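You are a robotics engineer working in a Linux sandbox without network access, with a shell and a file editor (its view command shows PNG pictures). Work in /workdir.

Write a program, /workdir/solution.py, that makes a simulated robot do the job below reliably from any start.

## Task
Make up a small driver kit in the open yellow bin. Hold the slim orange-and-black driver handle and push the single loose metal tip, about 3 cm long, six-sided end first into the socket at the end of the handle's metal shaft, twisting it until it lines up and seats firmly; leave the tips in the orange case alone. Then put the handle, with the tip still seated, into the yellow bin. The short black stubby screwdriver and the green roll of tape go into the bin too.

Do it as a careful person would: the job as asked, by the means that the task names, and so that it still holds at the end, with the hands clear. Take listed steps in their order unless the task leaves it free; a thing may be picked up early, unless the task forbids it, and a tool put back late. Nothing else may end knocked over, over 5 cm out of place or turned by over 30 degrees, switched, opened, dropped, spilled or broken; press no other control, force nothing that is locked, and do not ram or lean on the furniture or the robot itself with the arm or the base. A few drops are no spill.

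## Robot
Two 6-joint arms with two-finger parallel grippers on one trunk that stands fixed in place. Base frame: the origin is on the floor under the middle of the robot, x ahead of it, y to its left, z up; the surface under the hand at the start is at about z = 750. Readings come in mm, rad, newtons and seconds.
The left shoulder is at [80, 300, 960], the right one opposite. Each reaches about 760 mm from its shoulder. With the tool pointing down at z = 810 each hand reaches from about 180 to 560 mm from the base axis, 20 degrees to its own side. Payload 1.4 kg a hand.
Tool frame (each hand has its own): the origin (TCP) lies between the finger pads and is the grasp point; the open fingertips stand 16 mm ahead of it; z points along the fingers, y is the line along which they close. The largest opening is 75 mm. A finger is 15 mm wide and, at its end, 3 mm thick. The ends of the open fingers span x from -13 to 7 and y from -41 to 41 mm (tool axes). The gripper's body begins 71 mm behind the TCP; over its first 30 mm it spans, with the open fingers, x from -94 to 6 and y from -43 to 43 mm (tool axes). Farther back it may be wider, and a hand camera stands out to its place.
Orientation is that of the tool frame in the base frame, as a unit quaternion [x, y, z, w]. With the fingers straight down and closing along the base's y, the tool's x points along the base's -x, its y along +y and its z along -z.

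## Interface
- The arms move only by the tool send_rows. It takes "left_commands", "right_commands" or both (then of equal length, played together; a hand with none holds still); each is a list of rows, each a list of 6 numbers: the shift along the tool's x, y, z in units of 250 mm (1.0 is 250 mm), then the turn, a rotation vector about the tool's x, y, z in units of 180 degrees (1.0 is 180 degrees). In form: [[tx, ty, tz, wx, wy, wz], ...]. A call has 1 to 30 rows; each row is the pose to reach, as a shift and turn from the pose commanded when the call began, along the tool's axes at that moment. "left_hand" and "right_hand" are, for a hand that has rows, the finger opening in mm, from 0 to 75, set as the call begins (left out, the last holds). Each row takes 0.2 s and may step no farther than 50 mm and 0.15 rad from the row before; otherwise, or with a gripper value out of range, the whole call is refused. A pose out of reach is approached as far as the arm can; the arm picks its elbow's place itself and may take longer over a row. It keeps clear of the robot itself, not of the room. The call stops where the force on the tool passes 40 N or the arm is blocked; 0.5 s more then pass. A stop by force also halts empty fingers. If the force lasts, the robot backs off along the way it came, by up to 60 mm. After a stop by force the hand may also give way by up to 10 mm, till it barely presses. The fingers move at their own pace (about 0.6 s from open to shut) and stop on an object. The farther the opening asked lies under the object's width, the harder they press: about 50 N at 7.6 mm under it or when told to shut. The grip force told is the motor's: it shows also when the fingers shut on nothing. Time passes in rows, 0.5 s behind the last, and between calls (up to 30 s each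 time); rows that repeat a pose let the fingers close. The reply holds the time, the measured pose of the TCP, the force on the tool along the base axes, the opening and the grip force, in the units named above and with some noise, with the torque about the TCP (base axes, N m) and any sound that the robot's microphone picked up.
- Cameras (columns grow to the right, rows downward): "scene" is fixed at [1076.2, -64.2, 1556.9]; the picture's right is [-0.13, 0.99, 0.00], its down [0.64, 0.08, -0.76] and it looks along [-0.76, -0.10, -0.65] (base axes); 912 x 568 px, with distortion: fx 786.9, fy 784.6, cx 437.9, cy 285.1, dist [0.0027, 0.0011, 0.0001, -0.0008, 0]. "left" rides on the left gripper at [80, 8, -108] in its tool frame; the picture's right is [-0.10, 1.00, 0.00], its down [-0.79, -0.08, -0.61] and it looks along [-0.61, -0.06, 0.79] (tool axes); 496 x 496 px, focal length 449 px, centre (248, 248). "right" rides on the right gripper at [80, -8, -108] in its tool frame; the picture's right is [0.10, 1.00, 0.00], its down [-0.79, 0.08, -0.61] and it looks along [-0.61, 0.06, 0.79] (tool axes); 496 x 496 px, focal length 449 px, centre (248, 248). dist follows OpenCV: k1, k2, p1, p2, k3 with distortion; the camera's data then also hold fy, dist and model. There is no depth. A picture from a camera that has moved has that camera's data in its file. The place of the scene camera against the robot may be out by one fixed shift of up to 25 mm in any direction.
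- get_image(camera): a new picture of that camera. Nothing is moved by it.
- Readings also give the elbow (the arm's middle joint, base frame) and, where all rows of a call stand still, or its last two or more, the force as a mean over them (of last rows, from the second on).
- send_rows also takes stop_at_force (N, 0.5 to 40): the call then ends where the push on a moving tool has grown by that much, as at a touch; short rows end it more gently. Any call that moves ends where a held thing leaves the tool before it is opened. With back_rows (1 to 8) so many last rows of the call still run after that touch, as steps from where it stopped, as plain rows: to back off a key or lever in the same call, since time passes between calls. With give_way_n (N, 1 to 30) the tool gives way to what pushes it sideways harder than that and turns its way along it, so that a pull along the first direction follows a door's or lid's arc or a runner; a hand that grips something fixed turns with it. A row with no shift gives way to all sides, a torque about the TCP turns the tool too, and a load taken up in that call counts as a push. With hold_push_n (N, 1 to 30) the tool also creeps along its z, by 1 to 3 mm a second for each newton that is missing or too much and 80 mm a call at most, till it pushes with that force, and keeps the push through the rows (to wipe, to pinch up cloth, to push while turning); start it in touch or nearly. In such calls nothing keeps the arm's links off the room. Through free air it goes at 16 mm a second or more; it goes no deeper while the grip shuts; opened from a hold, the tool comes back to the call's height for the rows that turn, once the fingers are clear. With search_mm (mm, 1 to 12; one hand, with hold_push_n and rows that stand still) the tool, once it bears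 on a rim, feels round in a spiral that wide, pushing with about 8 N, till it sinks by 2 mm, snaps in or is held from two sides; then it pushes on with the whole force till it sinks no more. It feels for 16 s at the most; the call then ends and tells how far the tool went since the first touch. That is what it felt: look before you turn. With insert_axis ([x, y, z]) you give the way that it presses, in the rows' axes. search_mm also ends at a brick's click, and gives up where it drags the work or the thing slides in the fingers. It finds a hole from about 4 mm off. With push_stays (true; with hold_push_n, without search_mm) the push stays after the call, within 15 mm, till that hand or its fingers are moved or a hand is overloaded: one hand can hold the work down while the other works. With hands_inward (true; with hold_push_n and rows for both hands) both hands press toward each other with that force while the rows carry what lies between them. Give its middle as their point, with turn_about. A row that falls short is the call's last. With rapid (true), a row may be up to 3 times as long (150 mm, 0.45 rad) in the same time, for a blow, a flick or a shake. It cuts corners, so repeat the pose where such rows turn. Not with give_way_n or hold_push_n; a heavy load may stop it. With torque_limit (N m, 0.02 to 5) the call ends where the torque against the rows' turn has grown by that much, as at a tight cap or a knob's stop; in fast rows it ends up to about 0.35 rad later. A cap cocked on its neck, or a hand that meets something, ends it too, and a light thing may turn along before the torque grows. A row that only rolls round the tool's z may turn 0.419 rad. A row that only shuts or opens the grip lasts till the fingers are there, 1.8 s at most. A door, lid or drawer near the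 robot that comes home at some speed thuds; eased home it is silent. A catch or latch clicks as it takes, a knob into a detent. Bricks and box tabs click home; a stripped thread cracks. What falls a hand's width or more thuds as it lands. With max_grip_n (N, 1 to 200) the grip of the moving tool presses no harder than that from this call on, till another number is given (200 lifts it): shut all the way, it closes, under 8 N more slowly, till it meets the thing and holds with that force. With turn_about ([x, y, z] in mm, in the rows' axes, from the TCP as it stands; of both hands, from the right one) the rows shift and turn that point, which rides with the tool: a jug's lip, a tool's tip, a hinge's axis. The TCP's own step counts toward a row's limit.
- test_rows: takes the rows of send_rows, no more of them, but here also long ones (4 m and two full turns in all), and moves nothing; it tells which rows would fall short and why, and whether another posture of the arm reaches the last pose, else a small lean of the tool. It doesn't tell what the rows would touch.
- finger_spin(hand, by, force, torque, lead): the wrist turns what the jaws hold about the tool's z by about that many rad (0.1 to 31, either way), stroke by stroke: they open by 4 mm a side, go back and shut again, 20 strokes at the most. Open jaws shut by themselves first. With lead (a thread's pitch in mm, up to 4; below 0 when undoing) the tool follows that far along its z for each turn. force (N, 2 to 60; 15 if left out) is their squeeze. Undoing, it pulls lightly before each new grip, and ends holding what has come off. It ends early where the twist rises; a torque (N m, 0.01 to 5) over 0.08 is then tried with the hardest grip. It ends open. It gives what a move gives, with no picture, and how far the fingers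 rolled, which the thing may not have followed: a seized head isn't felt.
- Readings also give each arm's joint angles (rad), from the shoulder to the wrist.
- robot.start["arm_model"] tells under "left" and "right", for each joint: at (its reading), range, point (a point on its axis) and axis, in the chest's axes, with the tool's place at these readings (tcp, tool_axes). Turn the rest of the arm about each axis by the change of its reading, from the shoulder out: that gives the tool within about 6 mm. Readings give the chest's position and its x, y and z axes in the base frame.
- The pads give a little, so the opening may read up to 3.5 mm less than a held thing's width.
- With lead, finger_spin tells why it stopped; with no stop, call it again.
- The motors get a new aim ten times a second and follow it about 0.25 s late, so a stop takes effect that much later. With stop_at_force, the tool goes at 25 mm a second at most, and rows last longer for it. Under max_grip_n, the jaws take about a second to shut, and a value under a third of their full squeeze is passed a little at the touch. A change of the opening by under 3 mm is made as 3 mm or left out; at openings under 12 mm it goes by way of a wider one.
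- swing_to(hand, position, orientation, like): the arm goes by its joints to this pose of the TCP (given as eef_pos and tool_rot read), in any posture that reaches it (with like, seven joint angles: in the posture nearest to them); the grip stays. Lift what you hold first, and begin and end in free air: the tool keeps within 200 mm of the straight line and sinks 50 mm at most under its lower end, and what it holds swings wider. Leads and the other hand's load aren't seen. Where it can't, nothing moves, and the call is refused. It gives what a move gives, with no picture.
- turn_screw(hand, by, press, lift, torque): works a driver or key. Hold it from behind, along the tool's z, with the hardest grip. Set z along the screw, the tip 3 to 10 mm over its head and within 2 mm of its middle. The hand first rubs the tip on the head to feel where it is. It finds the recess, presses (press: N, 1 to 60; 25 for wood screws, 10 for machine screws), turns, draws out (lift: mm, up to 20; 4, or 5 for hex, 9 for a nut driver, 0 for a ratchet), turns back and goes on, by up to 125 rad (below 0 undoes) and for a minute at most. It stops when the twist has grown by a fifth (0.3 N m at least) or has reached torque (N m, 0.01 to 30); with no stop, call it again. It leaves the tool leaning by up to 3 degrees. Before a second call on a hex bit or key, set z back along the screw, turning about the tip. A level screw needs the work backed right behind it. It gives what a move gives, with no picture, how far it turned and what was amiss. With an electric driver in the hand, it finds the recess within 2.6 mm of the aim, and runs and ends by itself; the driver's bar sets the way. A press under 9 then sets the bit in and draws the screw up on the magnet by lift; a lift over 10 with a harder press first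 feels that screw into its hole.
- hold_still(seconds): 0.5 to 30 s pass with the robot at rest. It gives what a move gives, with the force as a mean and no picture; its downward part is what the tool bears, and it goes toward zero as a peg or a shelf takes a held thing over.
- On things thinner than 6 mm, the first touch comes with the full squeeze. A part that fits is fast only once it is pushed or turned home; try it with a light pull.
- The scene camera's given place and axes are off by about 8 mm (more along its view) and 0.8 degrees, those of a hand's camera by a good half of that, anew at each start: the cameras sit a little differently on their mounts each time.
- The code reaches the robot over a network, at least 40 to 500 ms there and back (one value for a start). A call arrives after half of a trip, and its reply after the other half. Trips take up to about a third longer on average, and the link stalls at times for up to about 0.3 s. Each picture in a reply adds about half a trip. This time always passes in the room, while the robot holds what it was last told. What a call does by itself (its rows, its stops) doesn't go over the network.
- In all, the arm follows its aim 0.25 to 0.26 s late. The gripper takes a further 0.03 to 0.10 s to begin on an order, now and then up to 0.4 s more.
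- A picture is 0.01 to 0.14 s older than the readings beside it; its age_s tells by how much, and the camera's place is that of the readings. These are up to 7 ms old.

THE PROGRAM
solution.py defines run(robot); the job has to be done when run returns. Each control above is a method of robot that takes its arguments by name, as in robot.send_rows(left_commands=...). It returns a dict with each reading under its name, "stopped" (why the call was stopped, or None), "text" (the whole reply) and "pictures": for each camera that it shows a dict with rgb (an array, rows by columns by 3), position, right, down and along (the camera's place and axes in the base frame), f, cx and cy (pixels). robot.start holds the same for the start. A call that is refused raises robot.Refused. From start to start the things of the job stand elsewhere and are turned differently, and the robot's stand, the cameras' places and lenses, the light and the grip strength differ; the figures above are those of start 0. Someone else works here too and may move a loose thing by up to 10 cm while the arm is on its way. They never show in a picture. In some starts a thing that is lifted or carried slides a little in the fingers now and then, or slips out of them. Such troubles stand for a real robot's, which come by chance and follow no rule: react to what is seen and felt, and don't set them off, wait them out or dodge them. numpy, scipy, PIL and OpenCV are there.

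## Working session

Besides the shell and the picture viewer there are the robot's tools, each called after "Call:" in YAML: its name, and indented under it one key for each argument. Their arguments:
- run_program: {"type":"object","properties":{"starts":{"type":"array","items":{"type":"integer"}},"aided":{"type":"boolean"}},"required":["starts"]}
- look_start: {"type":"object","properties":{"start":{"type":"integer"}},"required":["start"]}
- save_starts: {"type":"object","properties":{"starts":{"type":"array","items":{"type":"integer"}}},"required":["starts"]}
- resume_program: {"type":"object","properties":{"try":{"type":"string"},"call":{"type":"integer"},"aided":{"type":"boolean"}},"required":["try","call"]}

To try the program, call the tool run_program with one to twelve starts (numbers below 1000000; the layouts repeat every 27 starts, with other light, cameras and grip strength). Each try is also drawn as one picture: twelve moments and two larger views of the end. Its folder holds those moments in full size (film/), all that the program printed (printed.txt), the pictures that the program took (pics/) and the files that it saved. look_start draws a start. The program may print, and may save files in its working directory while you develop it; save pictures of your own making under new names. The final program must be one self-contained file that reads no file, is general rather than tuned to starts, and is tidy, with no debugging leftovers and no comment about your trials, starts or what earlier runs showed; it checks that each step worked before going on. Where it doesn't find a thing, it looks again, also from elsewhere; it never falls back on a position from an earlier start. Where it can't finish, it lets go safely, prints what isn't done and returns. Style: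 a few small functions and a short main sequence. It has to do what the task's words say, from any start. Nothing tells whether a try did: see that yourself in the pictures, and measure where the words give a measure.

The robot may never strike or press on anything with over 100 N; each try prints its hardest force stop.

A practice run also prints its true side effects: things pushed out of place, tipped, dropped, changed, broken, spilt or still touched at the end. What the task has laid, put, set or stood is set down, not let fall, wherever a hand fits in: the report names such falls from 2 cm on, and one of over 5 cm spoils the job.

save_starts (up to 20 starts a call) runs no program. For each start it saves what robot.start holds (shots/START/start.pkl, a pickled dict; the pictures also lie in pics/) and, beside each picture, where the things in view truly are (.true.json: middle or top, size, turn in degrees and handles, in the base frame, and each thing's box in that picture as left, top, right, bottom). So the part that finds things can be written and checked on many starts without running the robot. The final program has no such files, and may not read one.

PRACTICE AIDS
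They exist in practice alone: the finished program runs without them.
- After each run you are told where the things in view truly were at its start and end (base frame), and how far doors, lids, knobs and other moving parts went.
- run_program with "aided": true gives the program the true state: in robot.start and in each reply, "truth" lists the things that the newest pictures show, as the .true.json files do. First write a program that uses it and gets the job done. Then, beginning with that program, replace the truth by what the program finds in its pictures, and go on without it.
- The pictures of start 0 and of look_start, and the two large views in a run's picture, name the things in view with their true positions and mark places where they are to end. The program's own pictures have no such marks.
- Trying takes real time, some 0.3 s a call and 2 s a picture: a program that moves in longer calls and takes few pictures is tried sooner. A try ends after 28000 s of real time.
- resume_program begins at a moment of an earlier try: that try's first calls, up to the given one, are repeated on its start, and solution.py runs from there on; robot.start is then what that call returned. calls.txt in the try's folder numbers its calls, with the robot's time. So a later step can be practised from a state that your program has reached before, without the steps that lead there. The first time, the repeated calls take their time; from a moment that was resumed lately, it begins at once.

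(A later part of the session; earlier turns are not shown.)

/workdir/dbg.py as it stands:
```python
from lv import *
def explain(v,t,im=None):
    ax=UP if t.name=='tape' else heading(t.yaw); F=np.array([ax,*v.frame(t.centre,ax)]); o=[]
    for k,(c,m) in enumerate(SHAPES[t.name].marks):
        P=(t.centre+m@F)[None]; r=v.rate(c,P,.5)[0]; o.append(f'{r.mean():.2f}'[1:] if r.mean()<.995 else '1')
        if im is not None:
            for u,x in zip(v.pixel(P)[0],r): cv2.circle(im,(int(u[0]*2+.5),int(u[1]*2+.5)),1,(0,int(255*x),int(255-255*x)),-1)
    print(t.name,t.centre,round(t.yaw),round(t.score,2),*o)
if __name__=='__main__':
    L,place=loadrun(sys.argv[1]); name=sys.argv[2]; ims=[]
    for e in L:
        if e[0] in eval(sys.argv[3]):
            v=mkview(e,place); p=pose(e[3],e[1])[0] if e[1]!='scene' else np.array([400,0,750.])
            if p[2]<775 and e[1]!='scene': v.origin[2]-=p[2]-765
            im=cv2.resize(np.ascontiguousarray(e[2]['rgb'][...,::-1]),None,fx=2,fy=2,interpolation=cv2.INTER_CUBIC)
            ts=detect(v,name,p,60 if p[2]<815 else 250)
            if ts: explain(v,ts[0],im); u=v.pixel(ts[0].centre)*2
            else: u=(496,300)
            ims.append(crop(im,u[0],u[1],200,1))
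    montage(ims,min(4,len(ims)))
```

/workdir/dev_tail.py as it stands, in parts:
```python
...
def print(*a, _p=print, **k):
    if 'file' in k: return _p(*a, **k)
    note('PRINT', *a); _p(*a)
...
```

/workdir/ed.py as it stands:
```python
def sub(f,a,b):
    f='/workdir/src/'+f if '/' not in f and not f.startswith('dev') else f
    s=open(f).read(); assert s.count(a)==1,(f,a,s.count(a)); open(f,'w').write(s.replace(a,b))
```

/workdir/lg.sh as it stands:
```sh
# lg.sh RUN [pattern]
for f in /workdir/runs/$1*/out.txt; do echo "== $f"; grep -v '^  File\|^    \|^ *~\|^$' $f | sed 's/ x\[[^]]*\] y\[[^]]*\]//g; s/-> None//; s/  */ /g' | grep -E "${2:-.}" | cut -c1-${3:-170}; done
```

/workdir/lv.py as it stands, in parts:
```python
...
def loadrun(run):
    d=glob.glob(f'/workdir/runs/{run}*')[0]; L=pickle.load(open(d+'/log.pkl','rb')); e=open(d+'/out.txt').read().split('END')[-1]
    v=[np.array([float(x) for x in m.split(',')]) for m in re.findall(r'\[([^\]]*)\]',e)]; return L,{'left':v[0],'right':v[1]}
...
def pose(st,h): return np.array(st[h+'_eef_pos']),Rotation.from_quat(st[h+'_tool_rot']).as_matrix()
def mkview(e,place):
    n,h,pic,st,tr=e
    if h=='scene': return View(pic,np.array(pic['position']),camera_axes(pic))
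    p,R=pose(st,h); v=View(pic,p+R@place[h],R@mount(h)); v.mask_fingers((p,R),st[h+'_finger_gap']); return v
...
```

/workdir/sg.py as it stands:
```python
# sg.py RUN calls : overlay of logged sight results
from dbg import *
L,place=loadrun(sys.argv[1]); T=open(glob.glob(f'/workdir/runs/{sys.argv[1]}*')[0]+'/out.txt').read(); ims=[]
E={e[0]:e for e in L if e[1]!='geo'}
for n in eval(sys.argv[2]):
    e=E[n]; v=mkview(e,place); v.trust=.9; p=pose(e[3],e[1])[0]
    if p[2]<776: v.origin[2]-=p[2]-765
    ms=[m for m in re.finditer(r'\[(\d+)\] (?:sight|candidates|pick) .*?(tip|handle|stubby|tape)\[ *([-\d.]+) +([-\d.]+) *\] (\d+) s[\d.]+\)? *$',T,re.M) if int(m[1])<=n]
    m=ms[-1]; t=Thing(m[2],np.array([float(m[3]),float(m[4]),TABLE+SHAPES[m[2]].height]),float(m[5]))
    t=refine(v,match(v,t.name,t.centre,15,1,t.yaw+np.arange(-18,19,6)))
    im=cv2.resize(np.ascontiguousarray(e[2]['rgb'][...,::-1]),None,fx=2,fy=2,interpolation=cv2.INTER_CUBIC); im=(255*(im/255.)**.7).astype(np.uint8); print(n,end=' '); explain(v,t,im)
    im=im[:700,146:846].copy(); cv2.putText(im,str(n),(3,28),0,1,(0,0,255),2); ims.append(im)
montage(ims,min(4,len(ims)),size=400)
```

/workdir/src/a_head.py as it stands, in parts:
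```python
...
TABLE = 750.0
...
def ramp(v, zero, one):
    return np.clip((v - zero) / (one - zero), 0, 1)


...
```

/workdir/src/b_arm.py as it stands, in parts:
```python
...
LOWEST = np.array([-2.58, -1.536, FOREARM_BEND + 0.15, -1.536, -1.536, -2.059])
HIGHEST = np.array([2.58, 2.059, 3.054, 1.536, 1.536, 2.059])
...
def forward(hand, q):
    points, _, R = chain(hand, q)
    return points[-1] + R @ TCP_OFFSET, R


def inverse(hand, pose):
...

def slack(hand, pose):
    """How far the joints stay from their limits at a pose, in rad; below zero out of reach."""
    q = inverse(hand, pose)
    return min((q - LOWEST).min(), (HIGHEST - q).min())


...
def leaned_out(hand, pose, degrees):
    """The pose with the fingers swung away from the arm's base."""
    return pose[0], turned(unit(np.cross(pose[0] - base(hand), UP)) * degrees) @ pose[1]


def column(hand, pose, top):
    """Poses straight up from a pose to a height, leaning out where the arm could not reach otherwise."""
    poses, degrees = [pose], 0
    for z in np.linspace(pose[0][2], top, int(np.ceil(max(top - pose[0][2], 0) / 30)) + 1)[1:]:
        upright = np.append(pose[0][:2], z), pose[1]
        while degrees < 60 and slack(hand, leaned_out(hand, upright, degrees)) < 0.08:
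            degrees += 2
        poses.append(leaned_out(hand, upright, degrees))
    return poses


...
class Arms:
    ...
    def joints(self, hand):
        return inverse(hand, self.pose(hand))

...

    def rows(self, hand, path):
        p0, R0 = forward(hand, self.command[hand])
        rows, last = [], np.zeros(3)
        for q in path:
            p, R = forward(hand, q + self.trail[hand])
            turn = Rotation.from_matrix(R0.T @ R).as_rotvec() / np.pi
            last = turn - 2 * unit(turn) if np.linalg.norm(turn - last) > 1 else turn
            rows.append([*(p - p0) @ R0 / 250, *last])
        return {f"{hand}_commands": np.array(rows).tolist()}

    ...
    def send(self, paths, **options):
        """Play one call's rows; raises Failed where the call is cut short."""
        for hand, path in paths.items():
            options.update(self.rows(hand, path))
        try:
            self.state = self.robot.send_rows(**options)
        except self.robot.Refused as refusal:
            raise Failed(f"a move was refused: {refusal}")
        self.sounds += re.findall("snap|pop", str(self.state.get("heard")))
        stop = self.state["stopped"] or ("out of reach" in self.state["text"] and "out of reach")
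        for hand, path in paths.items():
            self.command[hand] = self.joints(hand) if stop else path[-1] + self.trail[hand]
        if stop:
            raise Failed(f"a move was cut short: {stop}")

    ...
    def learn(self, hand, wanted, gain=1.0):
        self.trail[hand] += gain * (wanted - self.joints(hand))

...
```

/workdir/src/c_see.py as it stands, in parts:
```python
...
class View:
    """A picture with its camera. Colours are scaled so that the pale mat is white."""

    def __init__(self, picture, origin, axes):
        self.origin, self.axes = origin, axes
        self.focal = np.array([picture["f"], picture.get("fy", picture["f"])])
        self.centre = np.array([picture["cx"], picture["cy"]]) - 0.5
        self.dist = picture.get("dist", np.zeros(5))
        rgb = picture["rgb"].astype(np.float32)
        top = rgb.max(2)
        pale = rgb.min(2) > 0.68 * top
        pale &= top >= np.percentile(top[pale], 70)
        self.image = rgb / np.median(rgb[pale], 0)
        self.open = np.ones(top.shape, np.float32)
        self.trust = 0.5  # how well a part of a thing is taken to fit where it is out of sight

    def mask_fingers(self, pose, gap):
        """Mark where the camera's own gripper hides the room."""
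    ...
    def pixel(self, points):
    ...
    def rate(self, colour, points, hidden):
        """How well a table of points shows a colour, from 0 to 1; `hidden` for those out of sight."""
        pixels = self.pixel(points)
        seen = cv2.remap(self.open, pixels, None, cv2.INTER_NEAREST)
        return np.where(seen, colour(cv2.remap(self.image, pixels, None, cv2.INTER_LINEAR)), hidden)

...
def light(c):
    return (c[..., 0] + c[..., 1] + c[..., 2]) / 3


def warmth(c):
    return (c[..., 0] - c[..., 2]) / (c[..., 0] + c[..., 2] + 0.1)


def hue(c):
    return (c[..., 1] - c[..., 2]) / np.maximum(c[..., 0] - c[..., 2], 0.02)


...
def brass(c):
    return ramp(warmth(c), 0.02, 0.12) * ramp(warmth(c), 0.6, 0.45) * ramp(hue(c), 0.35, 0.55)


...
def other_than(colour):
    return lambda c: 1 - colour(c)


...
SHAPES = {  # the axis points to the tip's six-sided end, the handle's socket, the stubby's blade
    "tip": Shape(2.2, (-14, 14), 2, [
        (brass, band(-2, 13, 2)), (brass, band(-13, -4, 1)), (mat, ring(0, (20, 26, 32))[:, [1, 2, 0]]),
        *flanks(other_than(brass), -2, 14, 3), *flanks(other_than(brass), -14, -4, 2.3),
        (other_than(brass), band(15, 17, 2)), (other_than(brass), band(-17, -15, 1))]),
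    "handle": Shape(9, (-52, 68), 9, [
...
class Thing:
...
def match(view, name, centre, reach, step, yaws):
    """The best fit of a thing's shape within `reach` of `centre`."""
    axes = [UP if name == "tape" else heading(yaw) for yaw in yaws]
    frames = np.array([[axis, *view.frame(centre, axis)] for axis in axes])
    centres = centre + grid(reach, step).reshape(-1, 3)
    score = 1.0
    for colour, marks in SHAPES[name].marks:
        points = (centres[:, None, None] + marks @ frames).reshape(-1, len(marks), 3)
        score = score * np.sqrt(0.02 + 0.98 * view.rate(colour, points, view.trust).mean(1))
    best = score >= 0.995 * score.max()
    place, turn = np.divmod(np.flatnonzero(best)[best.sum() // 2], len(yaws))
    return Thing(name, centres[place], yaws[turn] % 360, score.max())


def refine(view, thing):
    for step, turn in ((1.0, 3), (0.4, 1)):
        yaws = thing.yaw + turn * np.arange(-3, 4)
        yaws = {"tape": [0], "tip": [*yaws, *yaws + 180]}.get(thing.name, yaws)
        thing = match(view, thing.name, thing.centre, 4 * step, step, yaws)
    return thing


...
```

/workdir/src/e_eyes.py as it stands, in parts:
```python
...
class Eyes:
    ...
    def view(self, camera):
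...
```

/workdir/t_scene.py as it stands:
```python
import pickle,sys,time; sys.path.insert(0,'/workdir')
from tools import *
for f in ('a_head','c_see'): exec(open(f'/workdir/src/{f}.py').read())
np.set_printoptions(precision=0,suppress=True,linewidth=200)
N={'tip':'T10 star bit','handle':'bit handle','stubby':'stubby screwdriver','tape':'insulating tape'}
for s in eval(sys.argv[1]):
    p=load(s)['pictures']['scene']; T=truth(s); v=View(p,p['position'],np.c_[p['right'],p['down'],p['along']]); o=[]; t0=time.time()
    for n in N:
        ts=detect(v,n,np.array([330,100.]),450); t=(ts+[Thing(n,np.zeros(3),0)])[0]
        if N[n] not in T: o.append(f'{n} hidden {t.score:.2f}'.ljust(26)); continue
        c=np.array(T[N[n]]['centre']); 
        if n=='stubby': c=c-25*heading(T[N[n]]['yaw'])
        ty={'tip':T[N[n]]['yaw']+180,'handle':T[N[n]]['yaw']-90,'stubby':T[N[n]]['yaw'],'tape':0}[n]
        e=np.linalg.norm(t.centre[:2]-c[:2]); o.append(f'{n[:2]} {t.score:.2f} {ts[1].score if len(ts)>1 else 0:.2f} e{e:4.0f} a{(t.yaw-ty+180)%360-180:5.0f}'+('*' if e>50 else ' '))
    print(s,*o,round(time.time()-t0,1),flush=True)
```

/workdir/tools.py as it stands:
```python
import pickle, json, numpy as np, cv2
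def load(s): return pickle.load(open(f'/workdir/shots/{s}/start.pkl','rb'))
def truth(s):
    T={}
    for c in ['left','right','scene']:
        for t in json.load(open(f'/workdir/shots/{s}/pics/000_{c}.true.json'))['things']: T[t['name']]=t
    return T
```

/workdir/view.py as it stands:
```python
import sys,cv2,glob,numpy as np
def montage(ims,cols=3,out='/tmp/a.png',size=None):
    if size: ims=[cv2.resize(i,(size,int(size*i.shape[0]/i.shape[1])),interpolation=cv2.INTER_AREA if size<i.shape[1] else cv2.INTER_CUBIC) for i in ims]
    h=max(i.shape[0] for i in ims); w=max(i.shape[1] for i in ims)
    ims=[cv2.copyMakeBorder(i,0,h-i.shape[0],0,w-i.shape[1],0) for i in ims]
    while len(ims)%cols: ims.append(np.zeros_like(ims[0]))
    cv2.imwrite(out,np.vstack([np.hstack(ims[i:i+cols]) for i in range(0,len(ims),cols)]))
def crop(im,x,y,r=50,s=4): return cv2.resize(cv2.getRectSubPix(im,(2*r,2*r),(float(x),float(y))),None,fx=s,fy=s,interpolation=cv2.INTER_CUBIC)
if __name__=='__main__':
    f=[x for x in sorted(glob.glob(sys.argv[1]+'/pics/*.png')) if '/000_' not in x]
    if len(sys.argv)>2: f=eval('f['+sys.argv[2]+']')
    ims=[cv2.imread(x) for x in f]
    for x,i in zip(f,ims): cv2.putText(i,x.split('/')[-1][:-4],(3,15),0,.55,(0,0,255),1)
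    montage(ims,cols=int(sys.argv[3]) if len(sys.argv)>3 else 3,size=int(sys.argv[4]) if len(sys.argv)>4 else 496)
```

```bash
cd /workdir; sh lg.sh 031_start1 . 200 | sed -n '17,36p' | cut -c1-150; sh lg.sh 031_start3 'pick|sight|touch' 120 | head -12; python - <<'E'
from lv import *
import json
s=pickle.load(open('shots/0/start.pkl','rb')); print([(j['range']) for j in s['arm_model']['right']['joints']] if 'joints' in s['arm_model']['right'] else s['arm_model']['right'])
L,place=loadrun('031_start1')
for e in L:
    if 40<e[0]<60 and e[1]=='right': print(e[0],np.round(e[3]['right_joint angles'],2).tolist(),inverse('right',pose(e[3],'right')).round(2).tolist(),e[3].get("right joints allow a turn about the tool's z of"))
E
```

```text
 [33] candidates tip [330. 50. 750.] 520 -> (tip[444.6 -50. ] 92 s0.73, tip[ 681.5 -344. ] 102 s0.23) 
 [40] candidates tip [444.6 -50. 752. ] 160 -> (tip[437.6 -54.9] 89 s0.76, tip[320.2 -57.5] 88 s0.11) 
 [47] candidates tip [437.6 -54.9 752. ] 130 -> (tip[432.6 -55.6] 88 s0.75, tip[385.2 -78.9] 110 s0.17) 
[48] choose_grip tip[432.6 -55.6] 88 s0.75 right list7 -> G(0,0,-5.5,0,10) 
[48] pick right tip[432.6 -55.6] 88 s0.75 G(0,0,-5.5,0,10)
 [53] sight right tip[432.6 -55.6] 88 s0.75 -> tip[433.6 -58.6] 89 s0.70 
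 [54] touch right [433.5 -64.1 765. ] [-1.2 -0.1 2.7]
 [55] sight right tip[433.6 -58.6] 89 s0.70 2.70 -> tip[449.6 -67.6] 66 s0.66 
 [56] STOP None ['row 3 (row 3: joint 6 at its end (1 is at the shoulder); short by 7.0 mm and 0.07 rad)']
 [56] !! touch Failed('a move was cut short: out of reach')
[56] PRINT Setback: a move was cut short: out of reach.
[58] set_gap right 34.00 33.9
[59] STOP stopped in row 11 (right hand): the force on the tool passed its limit at 46 N (the readings are from after the stop); the commanded pose is
[59] lay_down left
 [59] choose_place handle left G(0,-20,7,0,0) None () -> handle[480. 50.] 60 s1.00 
 [60] test right hand would fall short: row 9 (row 9: joint 4, 6 at its end (1 is at the shoulder); short by 18.0 mm and 0.07 rad; another po
 [61] test right hand would fall short: row 8, 9 (row 8: joint 4, 6 at its end (1 is at the shoulder); short by 18.0 mm and 0.087 rad; anothe
 [62] test right hand would fall short: row 8, 9 (row 8: joint 4, 6 at its end (1 is at the shoulder); short by 8.0 mm and 0.035 rad; another
 [63] test right hand would fall short: row 8, 9 (row 8: joint 4, 6 at its end (1 is at the shoulder); short by 8.0 mm and 0.035 rad; another
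 [63] choose_place handle left G(0,-20,7,0,0) None () -> handle[480. 50.] 60 s1.00 
== /workdir/runs/031_start3/out.txt
[25] pick left handle[419.6 92.8] 176 s1.00 G(0,-20,7,0,0)
 [29] sight left handle[419.6 92.8] 176 s1.00 -> handle[422.4 91.8] 177 s0.94 
 [30] touch left [415.4 92.2 765. ] [-1.1 -0.3 4.4]
[45] pick right tip[ 376.6 -118.3] 90 s0.91 G(0,0,-5.5,0,10)
 [50] sight right tip[ 376.6 -118.3] 90 s0.91 -> tip[ 378.6 -115.3] 91 s0.94 
 [51] touch right [ 378.7 -120.8 765. ] [-0.6 -1.2 0.2]
 [52] sight right tip[ 378.6 -115.3] 91 s0.94 0.20 -> tip[ 395.2 -123.9] 71 s0.68 
 [53] !! touch Failed('a move was cut short: out of reach')
 [64] touch left [478.8 326.9 765. ] [0.4 0. 1.8]
[93] pick left stubby[429.8 203. ] 321 s0.94 G(180,0,0.0,0,0)
 [97] sight left stubby[429.8 203. ] 321 s0.94 -> stubby[432.4 203.6] 322 s0.88 
{'at': [-0.00419, 0.46496, 0.0, 1.627, 1.04755, 1.57708, -0.00593], 'range': [[-2.58309, 3.01942], [-1.53589, 2.05949], [0.0, 0.0], [0.03491, 3.05433], [-1.53589, 1.53589], [0.03491, 3.10669], [-2.05949, 2.05949]], 'point': [[60.0, -300.0, -40.9], [80.0, -300.1, 0.0], [80.0, -300.1, 0.0], [198.4, -300.5, 236.0], [440.7, -301.6, 166.0], [480.4, -301.7, 92.1], [440.9, -301.8, 56.7]], 'axis': [[0.0, 0.0, 1.0], [0.0042, 1.0, 0.0], [0.0, 0.0, 0.0], [0.0042, 1.0, 0.0], [0.0042, 1.0, 0.0], [-1.0, 0.0042, -0.0021], [0.002, -0.0064, -1.0]], 'slides': [False, False, False, False, False, False, False], 'tcp': [397.2, -302.7, -74.3], 'tool_axes': [[-1.0, -0.0018, -0.002], [-0.0017, 1.0, -0.0064], [0.002, -0.0064, -1.0]]}
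47 [0.6, 0.88, 0.0, 1.15, 1.13, 1.57, 0.01] [0.6, 0.88, 1.15, 1.13, 0.0, 0.01] [2.094, -2.094]
53 [0.48, 0.76, 0.0, 1.54, 0.83, 1.58, 1.92] [0.48, 0.76, 1.54, 0.83, 0.01, 1.92] [0.0, -4.014]
55 [0.47, 0.82, 0.0, 1.54, 0.79, 1.57, 1.88] [0.47, 0.82, 1.54, 0.79, -0.0, 1.88] [0.175, -4.014]
```

```bash
cd /workdir; python - <<'E'
from ed import sub
sub('c_see.py','''    score = 1.0
    for colour, marks in SHAPES[name].marks:
        points = (centres[:, None, None] + marks @ frames).reshape(-1, len(marks), 3)
        score = score * np.sqrt(0.02 + 0.98 * view.rate(colour, points, view.trust).mean(1))
''','''    score = 1.0
    for k, (colour, marks) in enumerate(SHAPES[name].marks):
        points = (centres[:, None, None] + marks @ frames).reshape(-1, len(marks), 3)
        score = score * np.sqrt(0.02 + 0.98 * view.rate(colour, points, view.trust if k else 0.1).mean(1))
''')
sub('b_arm.py','''def slack(hand, pose):
    """How far the joints stay from their limits at a pose, in rad; below zero out of reach."""
    q = inverse(hand, pose)
    return min((q - LOWEST).min(), (HIGHEST - q).min())
''','''def slack(hand, pose, joints=slice(6)):
    """How far the joints stay from their limits at a pose, in rad; below zero out of reach."""
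    q = inverse(hand, pose)
    return np.minimum(q - LOWEST, HIGHEST - q)[joints].min()
''')
sub('b_arm.py','''        while degrees < 60 and slack(hand, leaned_out(hand, upright, degrees)) < 0.08:''','''        while degrees < min(z - pose[0][2], 120) / 2 and slack(hand, leaned_out(hand, upright, degrees), [2, 3]) < 0.08:''')
sub('b_arm.py','''    def rows(self, hand, path):
''','''    def sent(self, hand, q):
        return np.clip(q + self.trail[hand], LOWEST + 0.02, HIGHEST - 0.02)

    def rows(self, hand, path):
''')
sub('b_arm.py','forward(hand, q + self.trail[hand])','forward(hand, self.sent(hand, q))')
sub('b_arm.py','else path[-1] + self.trail[hand]','else self.sent(hand, path[-1])')
sub('b_arm.py','''        self.trail[hand] += gain * (wanted - self.joints(hand))''','''        self.trail[hand] = np.clip(self.trail[hand] + gain * (wanted - self.joints(hand)), -0.08, 0.08)''')
sub('/workdir/dbg.py','r=v.rate(c,P,.5)[0]','r=v.rate(c,P,v.trust if k else .1)[0]')
sub('/workdir/sg.py',"    ms=[m for m in re.finditer(r'\\[(\\d+)\\] (?:sight|candidates|pick) .*?(tip|handle|stubby|tape)\\[ *([-\\d.]+) +([-\\d.]+) *\\] (\\d+) s[\\d.]+\\)? *$',T,re.M) if int(m[1])<=n]","    ms=[m for m in re.finditer(r'\\[(\\d+)\\] (?:sight|pick) \\w+ (tip|handle|stubby|tape)\\[ *([-\\d.]+) +([-\\d.]+) *\\] (\\d+) s',T,re.M) if int(m[1])<=n]")
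sub('/workdir/sg.py',"im=im[:700,146:846].copy();","im=im[:700,146:846].copy() if t.name!='tip' else crop(im,*(v.pixel(t.centre[None])[0]*2),117,3)[:700,:700].copy();")
E
python sg.py 031_start1 '(53,55)'; cp /tmp/a.png /tmp/b.png; python sg.py 031_start3 '(50,52)'; python -c "
import cv2,numpy as np; cv2.imwrite('/tmp/a.png',np.hstack([cv2.imread('/tmp/b.png'),cv2.imread('/tmp/a.png')]))"; sh lg.sh 031_start2 'pick|sight|touch|set_gap|STOP' 120 | head -30
```

```text
== /workdir/runs/031_start2/out.txt
[25] pick left handle[467.8 202.8] 176 s0.97 G(0,-20,7,0,0)
 [29] sight left handle[467.8 202.8] 176 s0.97 -> handle[464.4 202. ] 177 s0.79 
 [30] touch left [457.4 202.4 765. ] [-2.8 1.2 -1.4]
 [31] set_gap left 0 200 17.4
[48] pick right tip[428.6 -4.4] 91 s0.89 G(0,0,-5.5,0,20)
 [53] sight right tip[428.6 -4.4] 91 s0.89 -> tip[430.2 -8. ] 89 s0.93 
 [54] touch right [430.1 -13.5 765. ] [-0.4 -0.3 3.6]
 [55] sight right tip[430.2 -8. ] 89 s0.93 3.60 -> tip[447.2 -13. ] 76 s0.68 
 [56] touch right [445.9 -18.3 768.6] [ 0.5 -0.9 1. ]
 [57] sight right tip[447.2 -13. ] 76 s0.68 4.60 -> tip[463.2 -23. ] 65 s0.68 
 [58] STOP None ['row 2 (row 2: joint 6 at its end (1 is at the shoulder); short by 15.0 mm and 0.087 rad)']
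 [58] !! touch Failed('a move was cut short: out of reach')
[60] set_gap right 34.20 33.9
[61] STOP stopped in row 13 (right hand): the force on the tool passed its limit at 44 N (the readings are from after th
 [71] touch left [478.8 416.9 765. ] [-1.6 -0.8 0.8]
 [72] set_gap left 30 30.3
[82] set_gap left 42.30 42.3
[84] set_gap right 46.20 46.2
[85] STOP stopped in row 6 (right hand): the force on the tool passed its limit at 40 N (the readings are from after the
[101] pick left stubby[433.2 301.4] 270 s0.89 G(0,0,0.0,0,0)
 [105] sight left stubby[433.2 301.4] 270 s0.89 -> stubby[436.6 296.4] 277 s0.81 
 [106] touch left [436.6 296.4 765. ] [-0.9 2.3 -1.5]
 [107] set_gap left 0 25 36.0
 [108] STOP stopped in row 5 (left hand): the held thing left the tool; the commanded pose is now the measured one []
 [108] !! pick Failed('a move was cut short: stopped in row 5 (left hand): the held thing left the tool; the commanded p
[109] set_gap left 12.00 12.0
[111] set_gap right 58.20 58.2
[112] STOP stopped in row 7 (right hand): the force on the tool passed its limit at 40 N (the readings are from after th
[120] set_gap left 24.00 24.0Traceback (most recent call last):
  File "/workdir/sg.py", line 9, in <module>
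    m=ms[-1]; t=Thing(m[2],np.array([float(m[3]),float(m[4]),TABLE+SHAPES[m[2]].height]),float(m[5]))
      ~~^^^^
IndexError: list index out of range
Traceback (most recent call last):
  File "/workdir/sg.py", line 9, in <module>
    m=ms[-1]; t=Thing(m[2],np.array([float(m[3]),float(m[4]),TABLE+SHAPES[m[2]].height]),float(m[5]))
      ~~^^^^
IndexError: list index out of range
```

View /tmp/a.png

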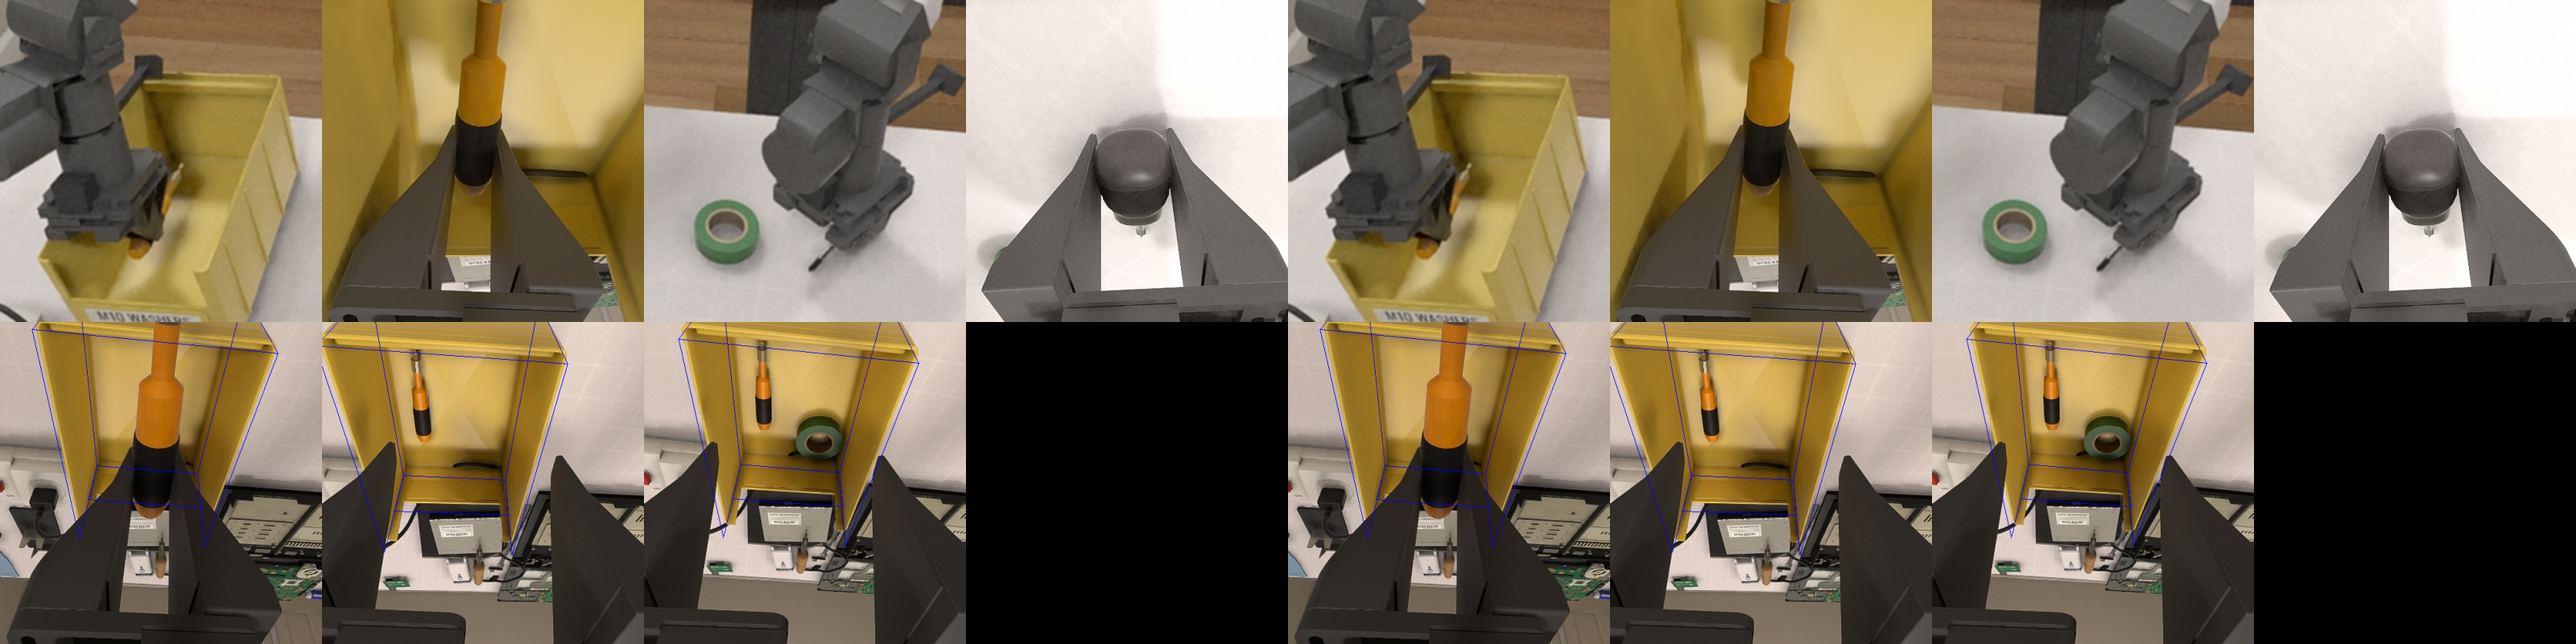

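```bash
cd /workdir; cat > sg.py <<'E'
# sg.py RUN calls [RUN calls ...]: overlay of sight fits
from dbg import *
ims=[]
for run,calls in zip(sys.argv[1::2],sys.argv[2::2]):
  L,place=loadrun(run); T=open(glob.glob(f'/workdir/runs/{run}*')[0]+'/out.txt').read(); E={e[0]:e for e in L if e[1]!='geo'}
  for n in eval(calls):
    e=E[n]; v=mkview(e,place); v.trust=.9; p=pose(e[3],e[1])[0]
    if p[2]<776: v.origin[2]-=p[2]-765
    m=[m for m in re.finditer(r'\[(\d+)\] (?:sight|pick) +\w+ (tip|handle|stubby|tape)\[ *([-\d.]+) +([-\d.]+) *\] (\d+) s',T) if int(m[1])<=n][-1]
    t=Thing(m[2],np.array([float(m[3]),float(m[4]),TABLE+SHAPES[m[2]].height]),float(m[5]))
    t=refine(v,match(v,t.name,t.centre,15,1,t.yaw+np.arange(-12,13,6)))
    im=cv2.resize(np.ascontiguousarray(e[2]['rgb'][...,::-1]),None,fx=2,fy=2,interpolation=cv2.INTER_CUBIC); im=(255*(im/255.)**.7).astype(np.uint8); print(n,end=' '); explain(v,t,im)
    im=im[:700,146:846].copy() if t.name!='tip' else crop(im,*(v.pixel(t.centre[None])[0]*2),117,3)[:700,:700].copy()
    cv2.putText(im,str(n),(3,28),0,1,(0,0,255),2); ims.append(im)
montage(ims,min(4,len(ims)),size=400)
E
rm /tmp/a.png; python sg.py 031_start1 '(53,55)' 031_start3 '(50,52)' 031_start2 '(53,55,29,105)'
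```

```text
53 tip [433.2 -58.6 752. ] 89 0.73 1 1 .97 .97 .85 .98 .71 .96 .97
55 tip [421.2 -61.6 752. ] 81 0.27 .34 .90 .87 .57 .88 .62 .90 1 .90
50 tip [ 378.2 -115.3  752. ] 91 0.94 1 1 .96 .98 .99 .99 .97 1 1
52 tip [ 367.8 -123.9  752. ] 77 0.35 .42 .90 .89 .64 .87 .79 .90 .98 .90
53 tip [430.   -8.4 752. ] 90 0.92 1 .99 .97 1 .99 .99 .92 1 .98
55 tip [420.2 -19.  752. ] 87 0.29 .30 .90 .86 .53 .92 .83 .90 1 .90
29 handle [465.6 202.  759. ] 177 0.82 .93 .87 .82 1 1 1 1 1
105 stubby [436.6 296.8 767. ] 278 0.81 .85 .96 .90 1 1 .94 .95 1
```

View /tmp/a.png

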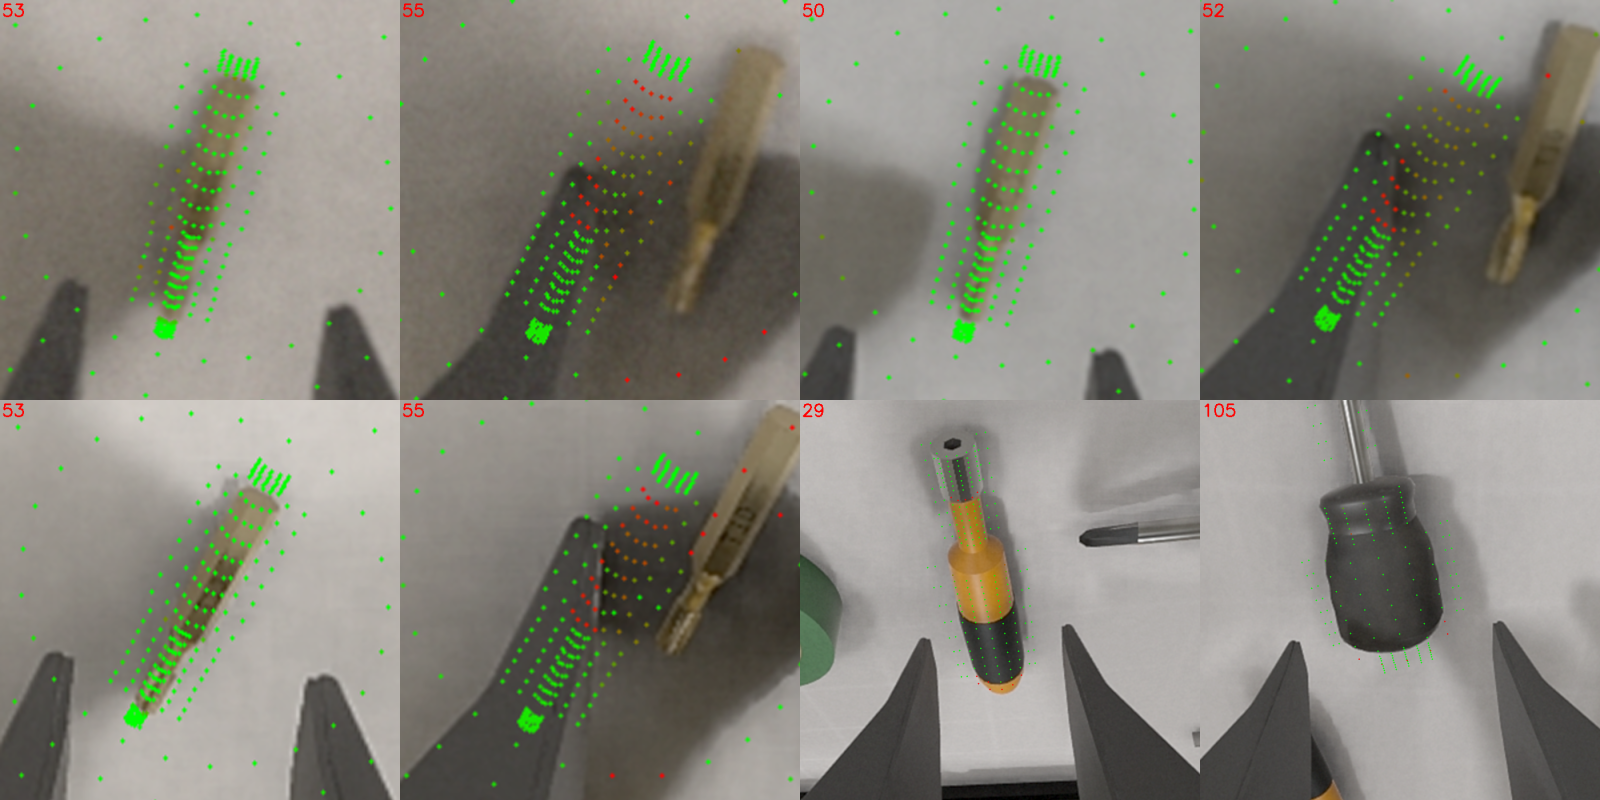

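```bash
cd /workdir; python - <<'E'
from ed import sub
sub('c_see.py','''    return ramp(warmth(c), 0.02, 0.12) * ramp(warmth(c), 0.6, 0.45) * ramp(hue(c), 0.35, 0.55)
''','''    return ramp(warmth(c), 0.03, 0.16) * ramp(warmth(c), 0.6, 0.45) * ramp(hue(c), 0.35, 0.55)


def not_brass(c):
    return 1 - brass(c) * ramp(warmth(c), 0.08, 0.2)
''')
s=open('src/c_see.py').read().replace('other_than(brass)','not_brass'); open('src/c_see.py','w').write(s)
E
python sg.py 031_start1 '(53,55)' 031_start3 '(50,52)' 031_start2 '(53,55)' 026 '(47,49)'; python - <<'E'
from dbg import *
ims=[]
for run,n in (('031_start1',55),('031_start3',52),('031_start2',55),('026',47)):
    L,place=loadrun(run); e=[e for e in L if e[0]==n][0]; v=mkview(e,place); w=warmth(v.image)[140:280,185:325]
    print(np.percentile(w,[5,50,75,90,95,98]).round(2).tolist())
E
python t_scene.py 'range(0,27)' | cut -c1-30 | paste - - -
```

```text
53 tip [433.2 -58.6 752. ] 89 0.98 .99 1 .97 1 1 1 1 1 1
55 tip [431.2 -57.2 752. ] 89 0.84 .99 1 .89 .97 .97 .95 .96 .99 .96
50 tip [ 378.2 -115.3  752. ] 91 0.96 .98 .98 .96 1 1 1 1 1 1
52 tip [ 379.  -115.7  752. ] 91 0.93 1 1 .90 .99 1 .98 .99 .98 1
53 tip [430.   -8.4 752. ] 90 0.98 1 .98 .97 1 1 1 1 1 1
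55 tip [427.8  -7.6 752. ] 91 0.89 .99 .99 .89 .97 1 .93 1 1 1
47 tip [ 424.8 -211.2  752. ] 94 0.95 .99 1 .92 1 1 .99 1 1 1
49 tip [ 425.4 -211.8  752. ] 94 0.96 1 1 .94 1 1 1 .99 1 .99
[-0.0, 0.03, 0.07, 0.1, 0.16, 0.23]
[-0.0, 0.01, 0.04, 0.08, 0.13, 0.22]
[-0.0, 0.02, 0.05, 0.1, 0.14, 0.22]
[-0.0, 0.01, 0.03, 0.07, 0.15, 0.21]
0 ti 0.64 0.37 e  32 a -179  h	1 ti 0.72 0.42 e  22 a  177  h	2 ti 0.66 0.39 e  24 a  179  h
3 ti 0.69 0.56 e 429 a  -86* h	4 ti 0.65 0.43 e  12 a -180  h	5 ti 0.74 0.53 e  14 a  178  h
6 ti 0.60 0.33 e  23 a -177  h	7 ti 0.72 0.50 e  19 a -178  h	8 ti 0.59 0.36 e  20 a  178  h
9 ti 0.37 0.31 e  26 a   -9  h	10 ti 0.45 0.40 e 268 a -142* 	11 ti 0.48 0.38 e 284 a  179* 
12 ti 0.72 0.42 e  10 a  179  	13 ti 0.70 0.55 e 438 a  -88* 	14 ti 0.77 0.60 e  31 a  179  
15 ti 0.73 0.46 e  20 a -180  	16 ti 0.60 0.31 e  25 a  178  	17 ti 0.68 0.39 e  29 a  178  
18 ti 0.63 0.42 e  21 a -180  	19 ti 0.60 0.51 e 330 a  178* 	20 ti 0.64 0.56 e 303 a    0* 
21 ti 0.62 0.39 e  38 a  178  	22 ti 0.71 0.68 e 461 a  -85* 	23 ti 0.62 0.61 e 327 a    3* 
24 ti 0.75 0.51 e  20 a  179  	25 ti 0.68 0.57 e 364 a   -2* 	26 ti 0.47 0.46 e  42 a -179  
```

View /tmp/a.png

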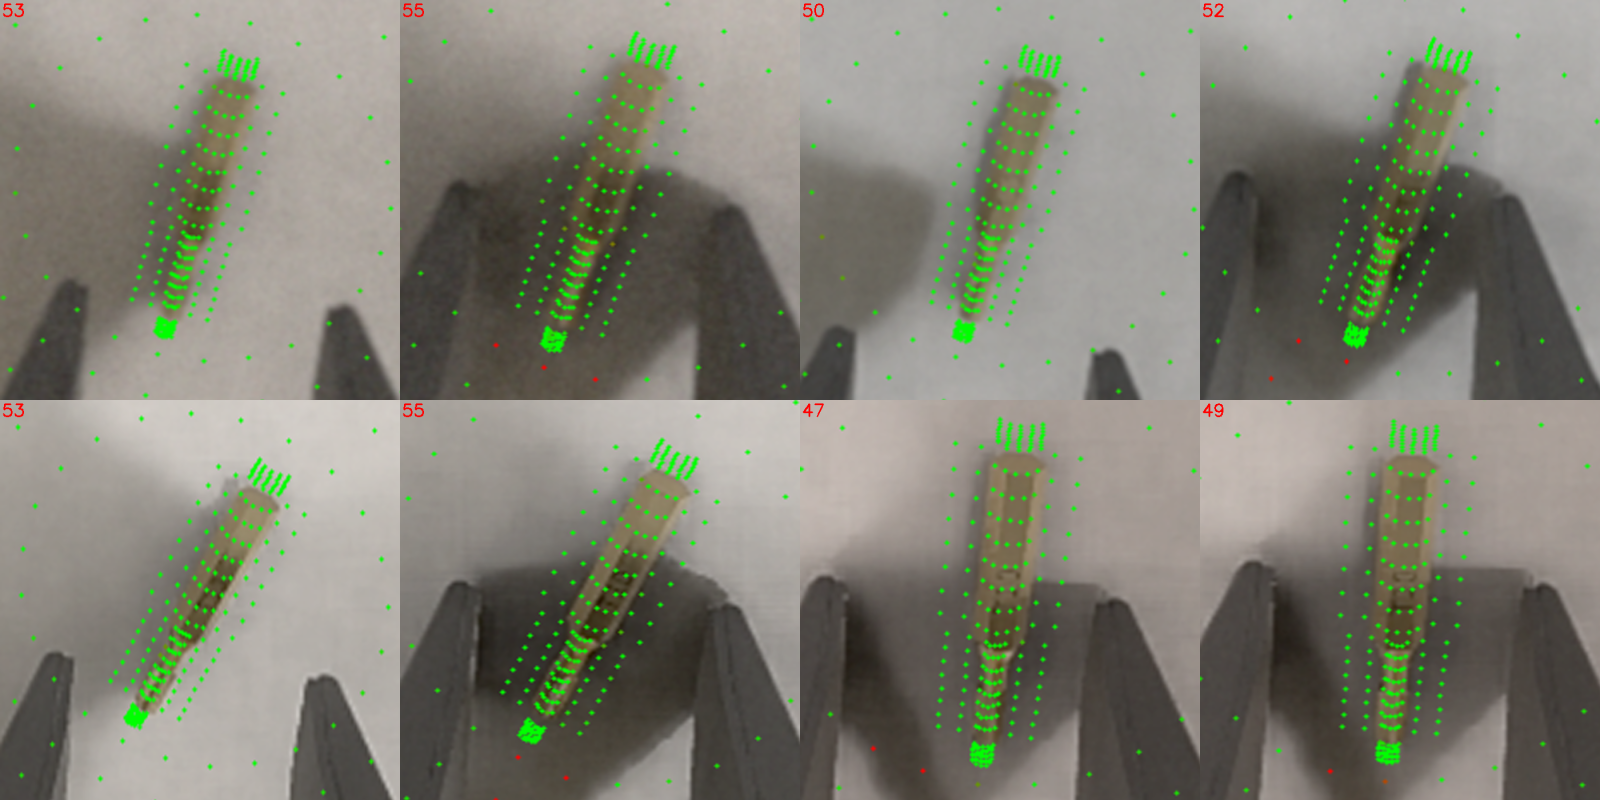

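```bash
cd /workdir; python - <<'E'
from ed import sub
sub('c_see.py','''    return ramp(warmth(c), 0.03, 0.16) * ramp(warmth(c), 0.6, 0.45) * ramp(hue(c), 0.35, 0.55)


def not_brass(c):
    return 1 - brass(c) * ramp(warmth(c), 0.08, 0.2)
''','''    return ramp(warmth(c), 0.02, 0.11) * ramp(warmth(c), 0.6, 0.45) * ramp(hue(c), 0.35, 0.55)
''')
s=open('src/c_see.py').read().replace('not_brass','other_than(brass)'); open('src/c_see.py','w').write(s)
sub('c_see.py','''        self.image = rgb / np.median(rgb[pale], 0)
''','''        image = rgb / np.median(rgb[pale], 0)
        grey = ramp(light(image), 0.2, 0.3) * ramp(np.ptp(image, axis=2) / (light(image) + 0.05), 0.3, 0.15)
        cast = cv2.GaussianBlur(image * grey[..., None], (0, 0), 7) + 0.01
        self.image = image / cast * light(cast)[..., None]
''')
sub('c_see.py','so that the pale mat is white."""','so that the pale mat is white, and its shadows grey."""')
E
python sg.py 031_start1 '(53,55)' 031_start3 '(50,52)' 031_start2 '(53,55)' 026 '(47,49)';python t_scene.py 'range(0,27)' | cut -c1-112
```

```text
53 tip [433.2 -58.6 752. ] 89 0.96 1 1 .97 1 1 .99 .98 .97 1
55 tip [431.2 -57.  752. ] 89 0.65 1 1 .89 .91 .88 .89 .70 .97 .97
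50 tip [ 378.2 -115.3  752. ] 91 0.97 1 .99 .96 1 1 1 1 1 1
52 tip [ 379.  -115.7  752. ] 91 0.64 1 1 .90 .89 .99 .67 .91 .90 .92
53 tip [430.   -8.4 752. ] 91 0.97 1 1 .97 1 1 1 .99 1 .99
55 tip [427.8  -7.4 752. ] 90 0.46 1 1 .90 .77 .96 .40 .78 1 .99
47 tip [ 424.8 -211.2  752. ] 94 0.92 1 1 .92 1 1 .95 1 1 .97
49 tip [ 425.4 -212.2  752. ] 96 0.92 1 1 .94 1 1 1 .97 .93 .99
0 ti 0.74 0.39 e  32 a    0  ha 0.90 0.33 e  33 a    0  st 0.88 0.69 e  35 a    1  ta 1.00 0.00 e  31 a    0  2.
1 ti 0.76 0.37 e  21 a    1  ha 0.89 0.31 e  16 a    1  st 0.93 0.57 e  17 a    3  ta 0.97 0.00 e  20 a    0  2.
2 ti 0.74 0.38 e  25 a    0  ha 0.88 0.25 e  23 a    1  st 0.88 0.58 e  24 a    1  ta 1.00 0.00 e  24 a    0  2.
3 ti 0.48 0.41 e  34 a  176  ha 0.76 0.40 e  35 a    1  st 0.90 0.63 e  33 a   -6  ta 0.98 0.00 e  32 a    0  2.
4 ti 0.69 0.37 e  12 a    0  ha 0.90 0.29 e  12 a    0  st 0.96 0.74 e  16 a    6  ta 1.00 0.00 e  15 a    0  2.
5 ti 0.79 0.50 e  14 a    2  ha 0.89 0.36 e  15 a    1  st 0.62 0.51 e  21 a   -9  ta 1.00 0.00 e  15 a    0  2.
6 ti 0.65 0.27 e  23 a -179  ha 0.89 0.29 e  31 a    0  st 0.61 0.55 e 328 a   11* ta 1.00 0.00 e  26 a    0  2.
7 ti 0.82 0.48 e  19 a    2  ha 0.87 0.35 e  13 a    1  st 0.80 0.43 e  20 a  151  ta 0.99 0.00 e  18 a    0  2.
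8 ti 0.60 0.36 e  20 a  179  ha 0.85 0.45 e  16 a   -2  st 0.93 0.70 e  14 a   -2  ta 0.99 0.00 e  16 a    0  2.
9 ti 0.61 0.51 e 369 a -170* ha 0.89 0.38 e  24 a    1  st 0.98 0.55 e  29 a    1  ta 0.95 0.00 e  24 a    0  2.
10 ti 0.52 0.34 e  20 a -180  ha 0.78 0.23 e  23 a    2  st 0.51 0.47 e 436 a  -49* ta 0.97 0.00 e  21 a    0  2
11 ti 0.43 0.38 e  36 a -178  ha 0.87 0.27 e  40 a    0  st 0.97 0.69 e  36 a    1  ta 0.99 0.00 e  37 a    0  2
12 ti 0.73 0.39 e  10 a    2  ha 0.87 0.37 e  12 a   -2  st 0.45 0.41 e 416 a -134* ta 0.99 0.00 e  12 a    0  2
13 ti 0.49 0.42 e   2 a  178  ha 0.87 0.14 e   4 a    1  st 0.77 0.51 e   2 a   -6  ta 0.99 0.00 e   6 a    0  2
14 ti 0.76 0.57 e  31 a    0  ha 0.92 0.34 e  32 a   -1  st 0.99 0.56 e  27 a    5  ta 1.00 0.00 e  33 a    0  2
15 ti 0.75 0.42 e  20 a    1  ha 0.85 0.36 e  22 a   -1  st 0.92 0.40 e  18 a    7  ta 0.95 0.00 e  20 a    0  2
16 ti 0.71 0.31 e  24 a    0  ha 0.89 0.24 e  25 a    0  st 0.96 0.53 e  20 a   -4  ta 1.00 0.00 e  24 a    0  2
17 ti 0.77 0.36 e  29 a    1  ha 0.93 0.29 e  30 a   -1  st 0.98 0.56 e  31 a    2  ta 1.00 0.00 e  27 a    0  2
18 ti 0.69 0.44 e  21 a    1  ha 0.87 0.34 e  18 a    0  st 0.78 0.53 e  35 a  170  ta 0.99 0.00 e  21 a    0  2
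19 ti 0.60 0.58 e  26 a -180  ha 0.78 0.22 e  28 a    1  st 0.61 0.53 e 218 a -120* ta 0.98 0.00 e  27 a    0  2
20 ti 0.51 0.47 e  18 a -178  ha 0.75 0.29 e  15 a    0  st 0.82 0.68 e   8 a    1  ta 0.97 0.00 e  16 a    0  2
21 ti 0.67 0.40 e  38 a    0  ha 0.91 0.44 e  32 a    0  st 0.84 0.51 e  30 a   -3  ta 1.00 0.00 e  34 a    0  2
22 ti 0.60 0.58 e 347 a -179* ha 0.56 0.23 e  22 a    5  st 0.99 0.55 e  25 a    0  ta 0.98 0.49 e  24 a    0  2
23 ti 0.68 0.48 e  16 a -180  ha 0.37 0.26 e   8 a    5  st 0.91 0.52 e  14 a    4  ta 1.00 0.00 e  16 a    0  2
24 ti 0.79 0.40 e  19 a    2  ha 0.91 0.33 e  17 a    0  st 0.97 0.40 e  19 a   -6  ta 1.00 0.00 e  17 a    0  2
25 ti 0.57 0.56 e 380 a  179* ha 0.78 0.23 e  39 a    1  st 0.67 0.63 e 301 a -157* ta 0.97 0.00 e  38 a    0  2
26 ti 0.52 0.42 e  42 a    1  ha 0.81 0.11 e  46 a    1  st 0.60 0.60 e  58 a   -8* ta 1.00 0.00 e  46 a    0  2
```

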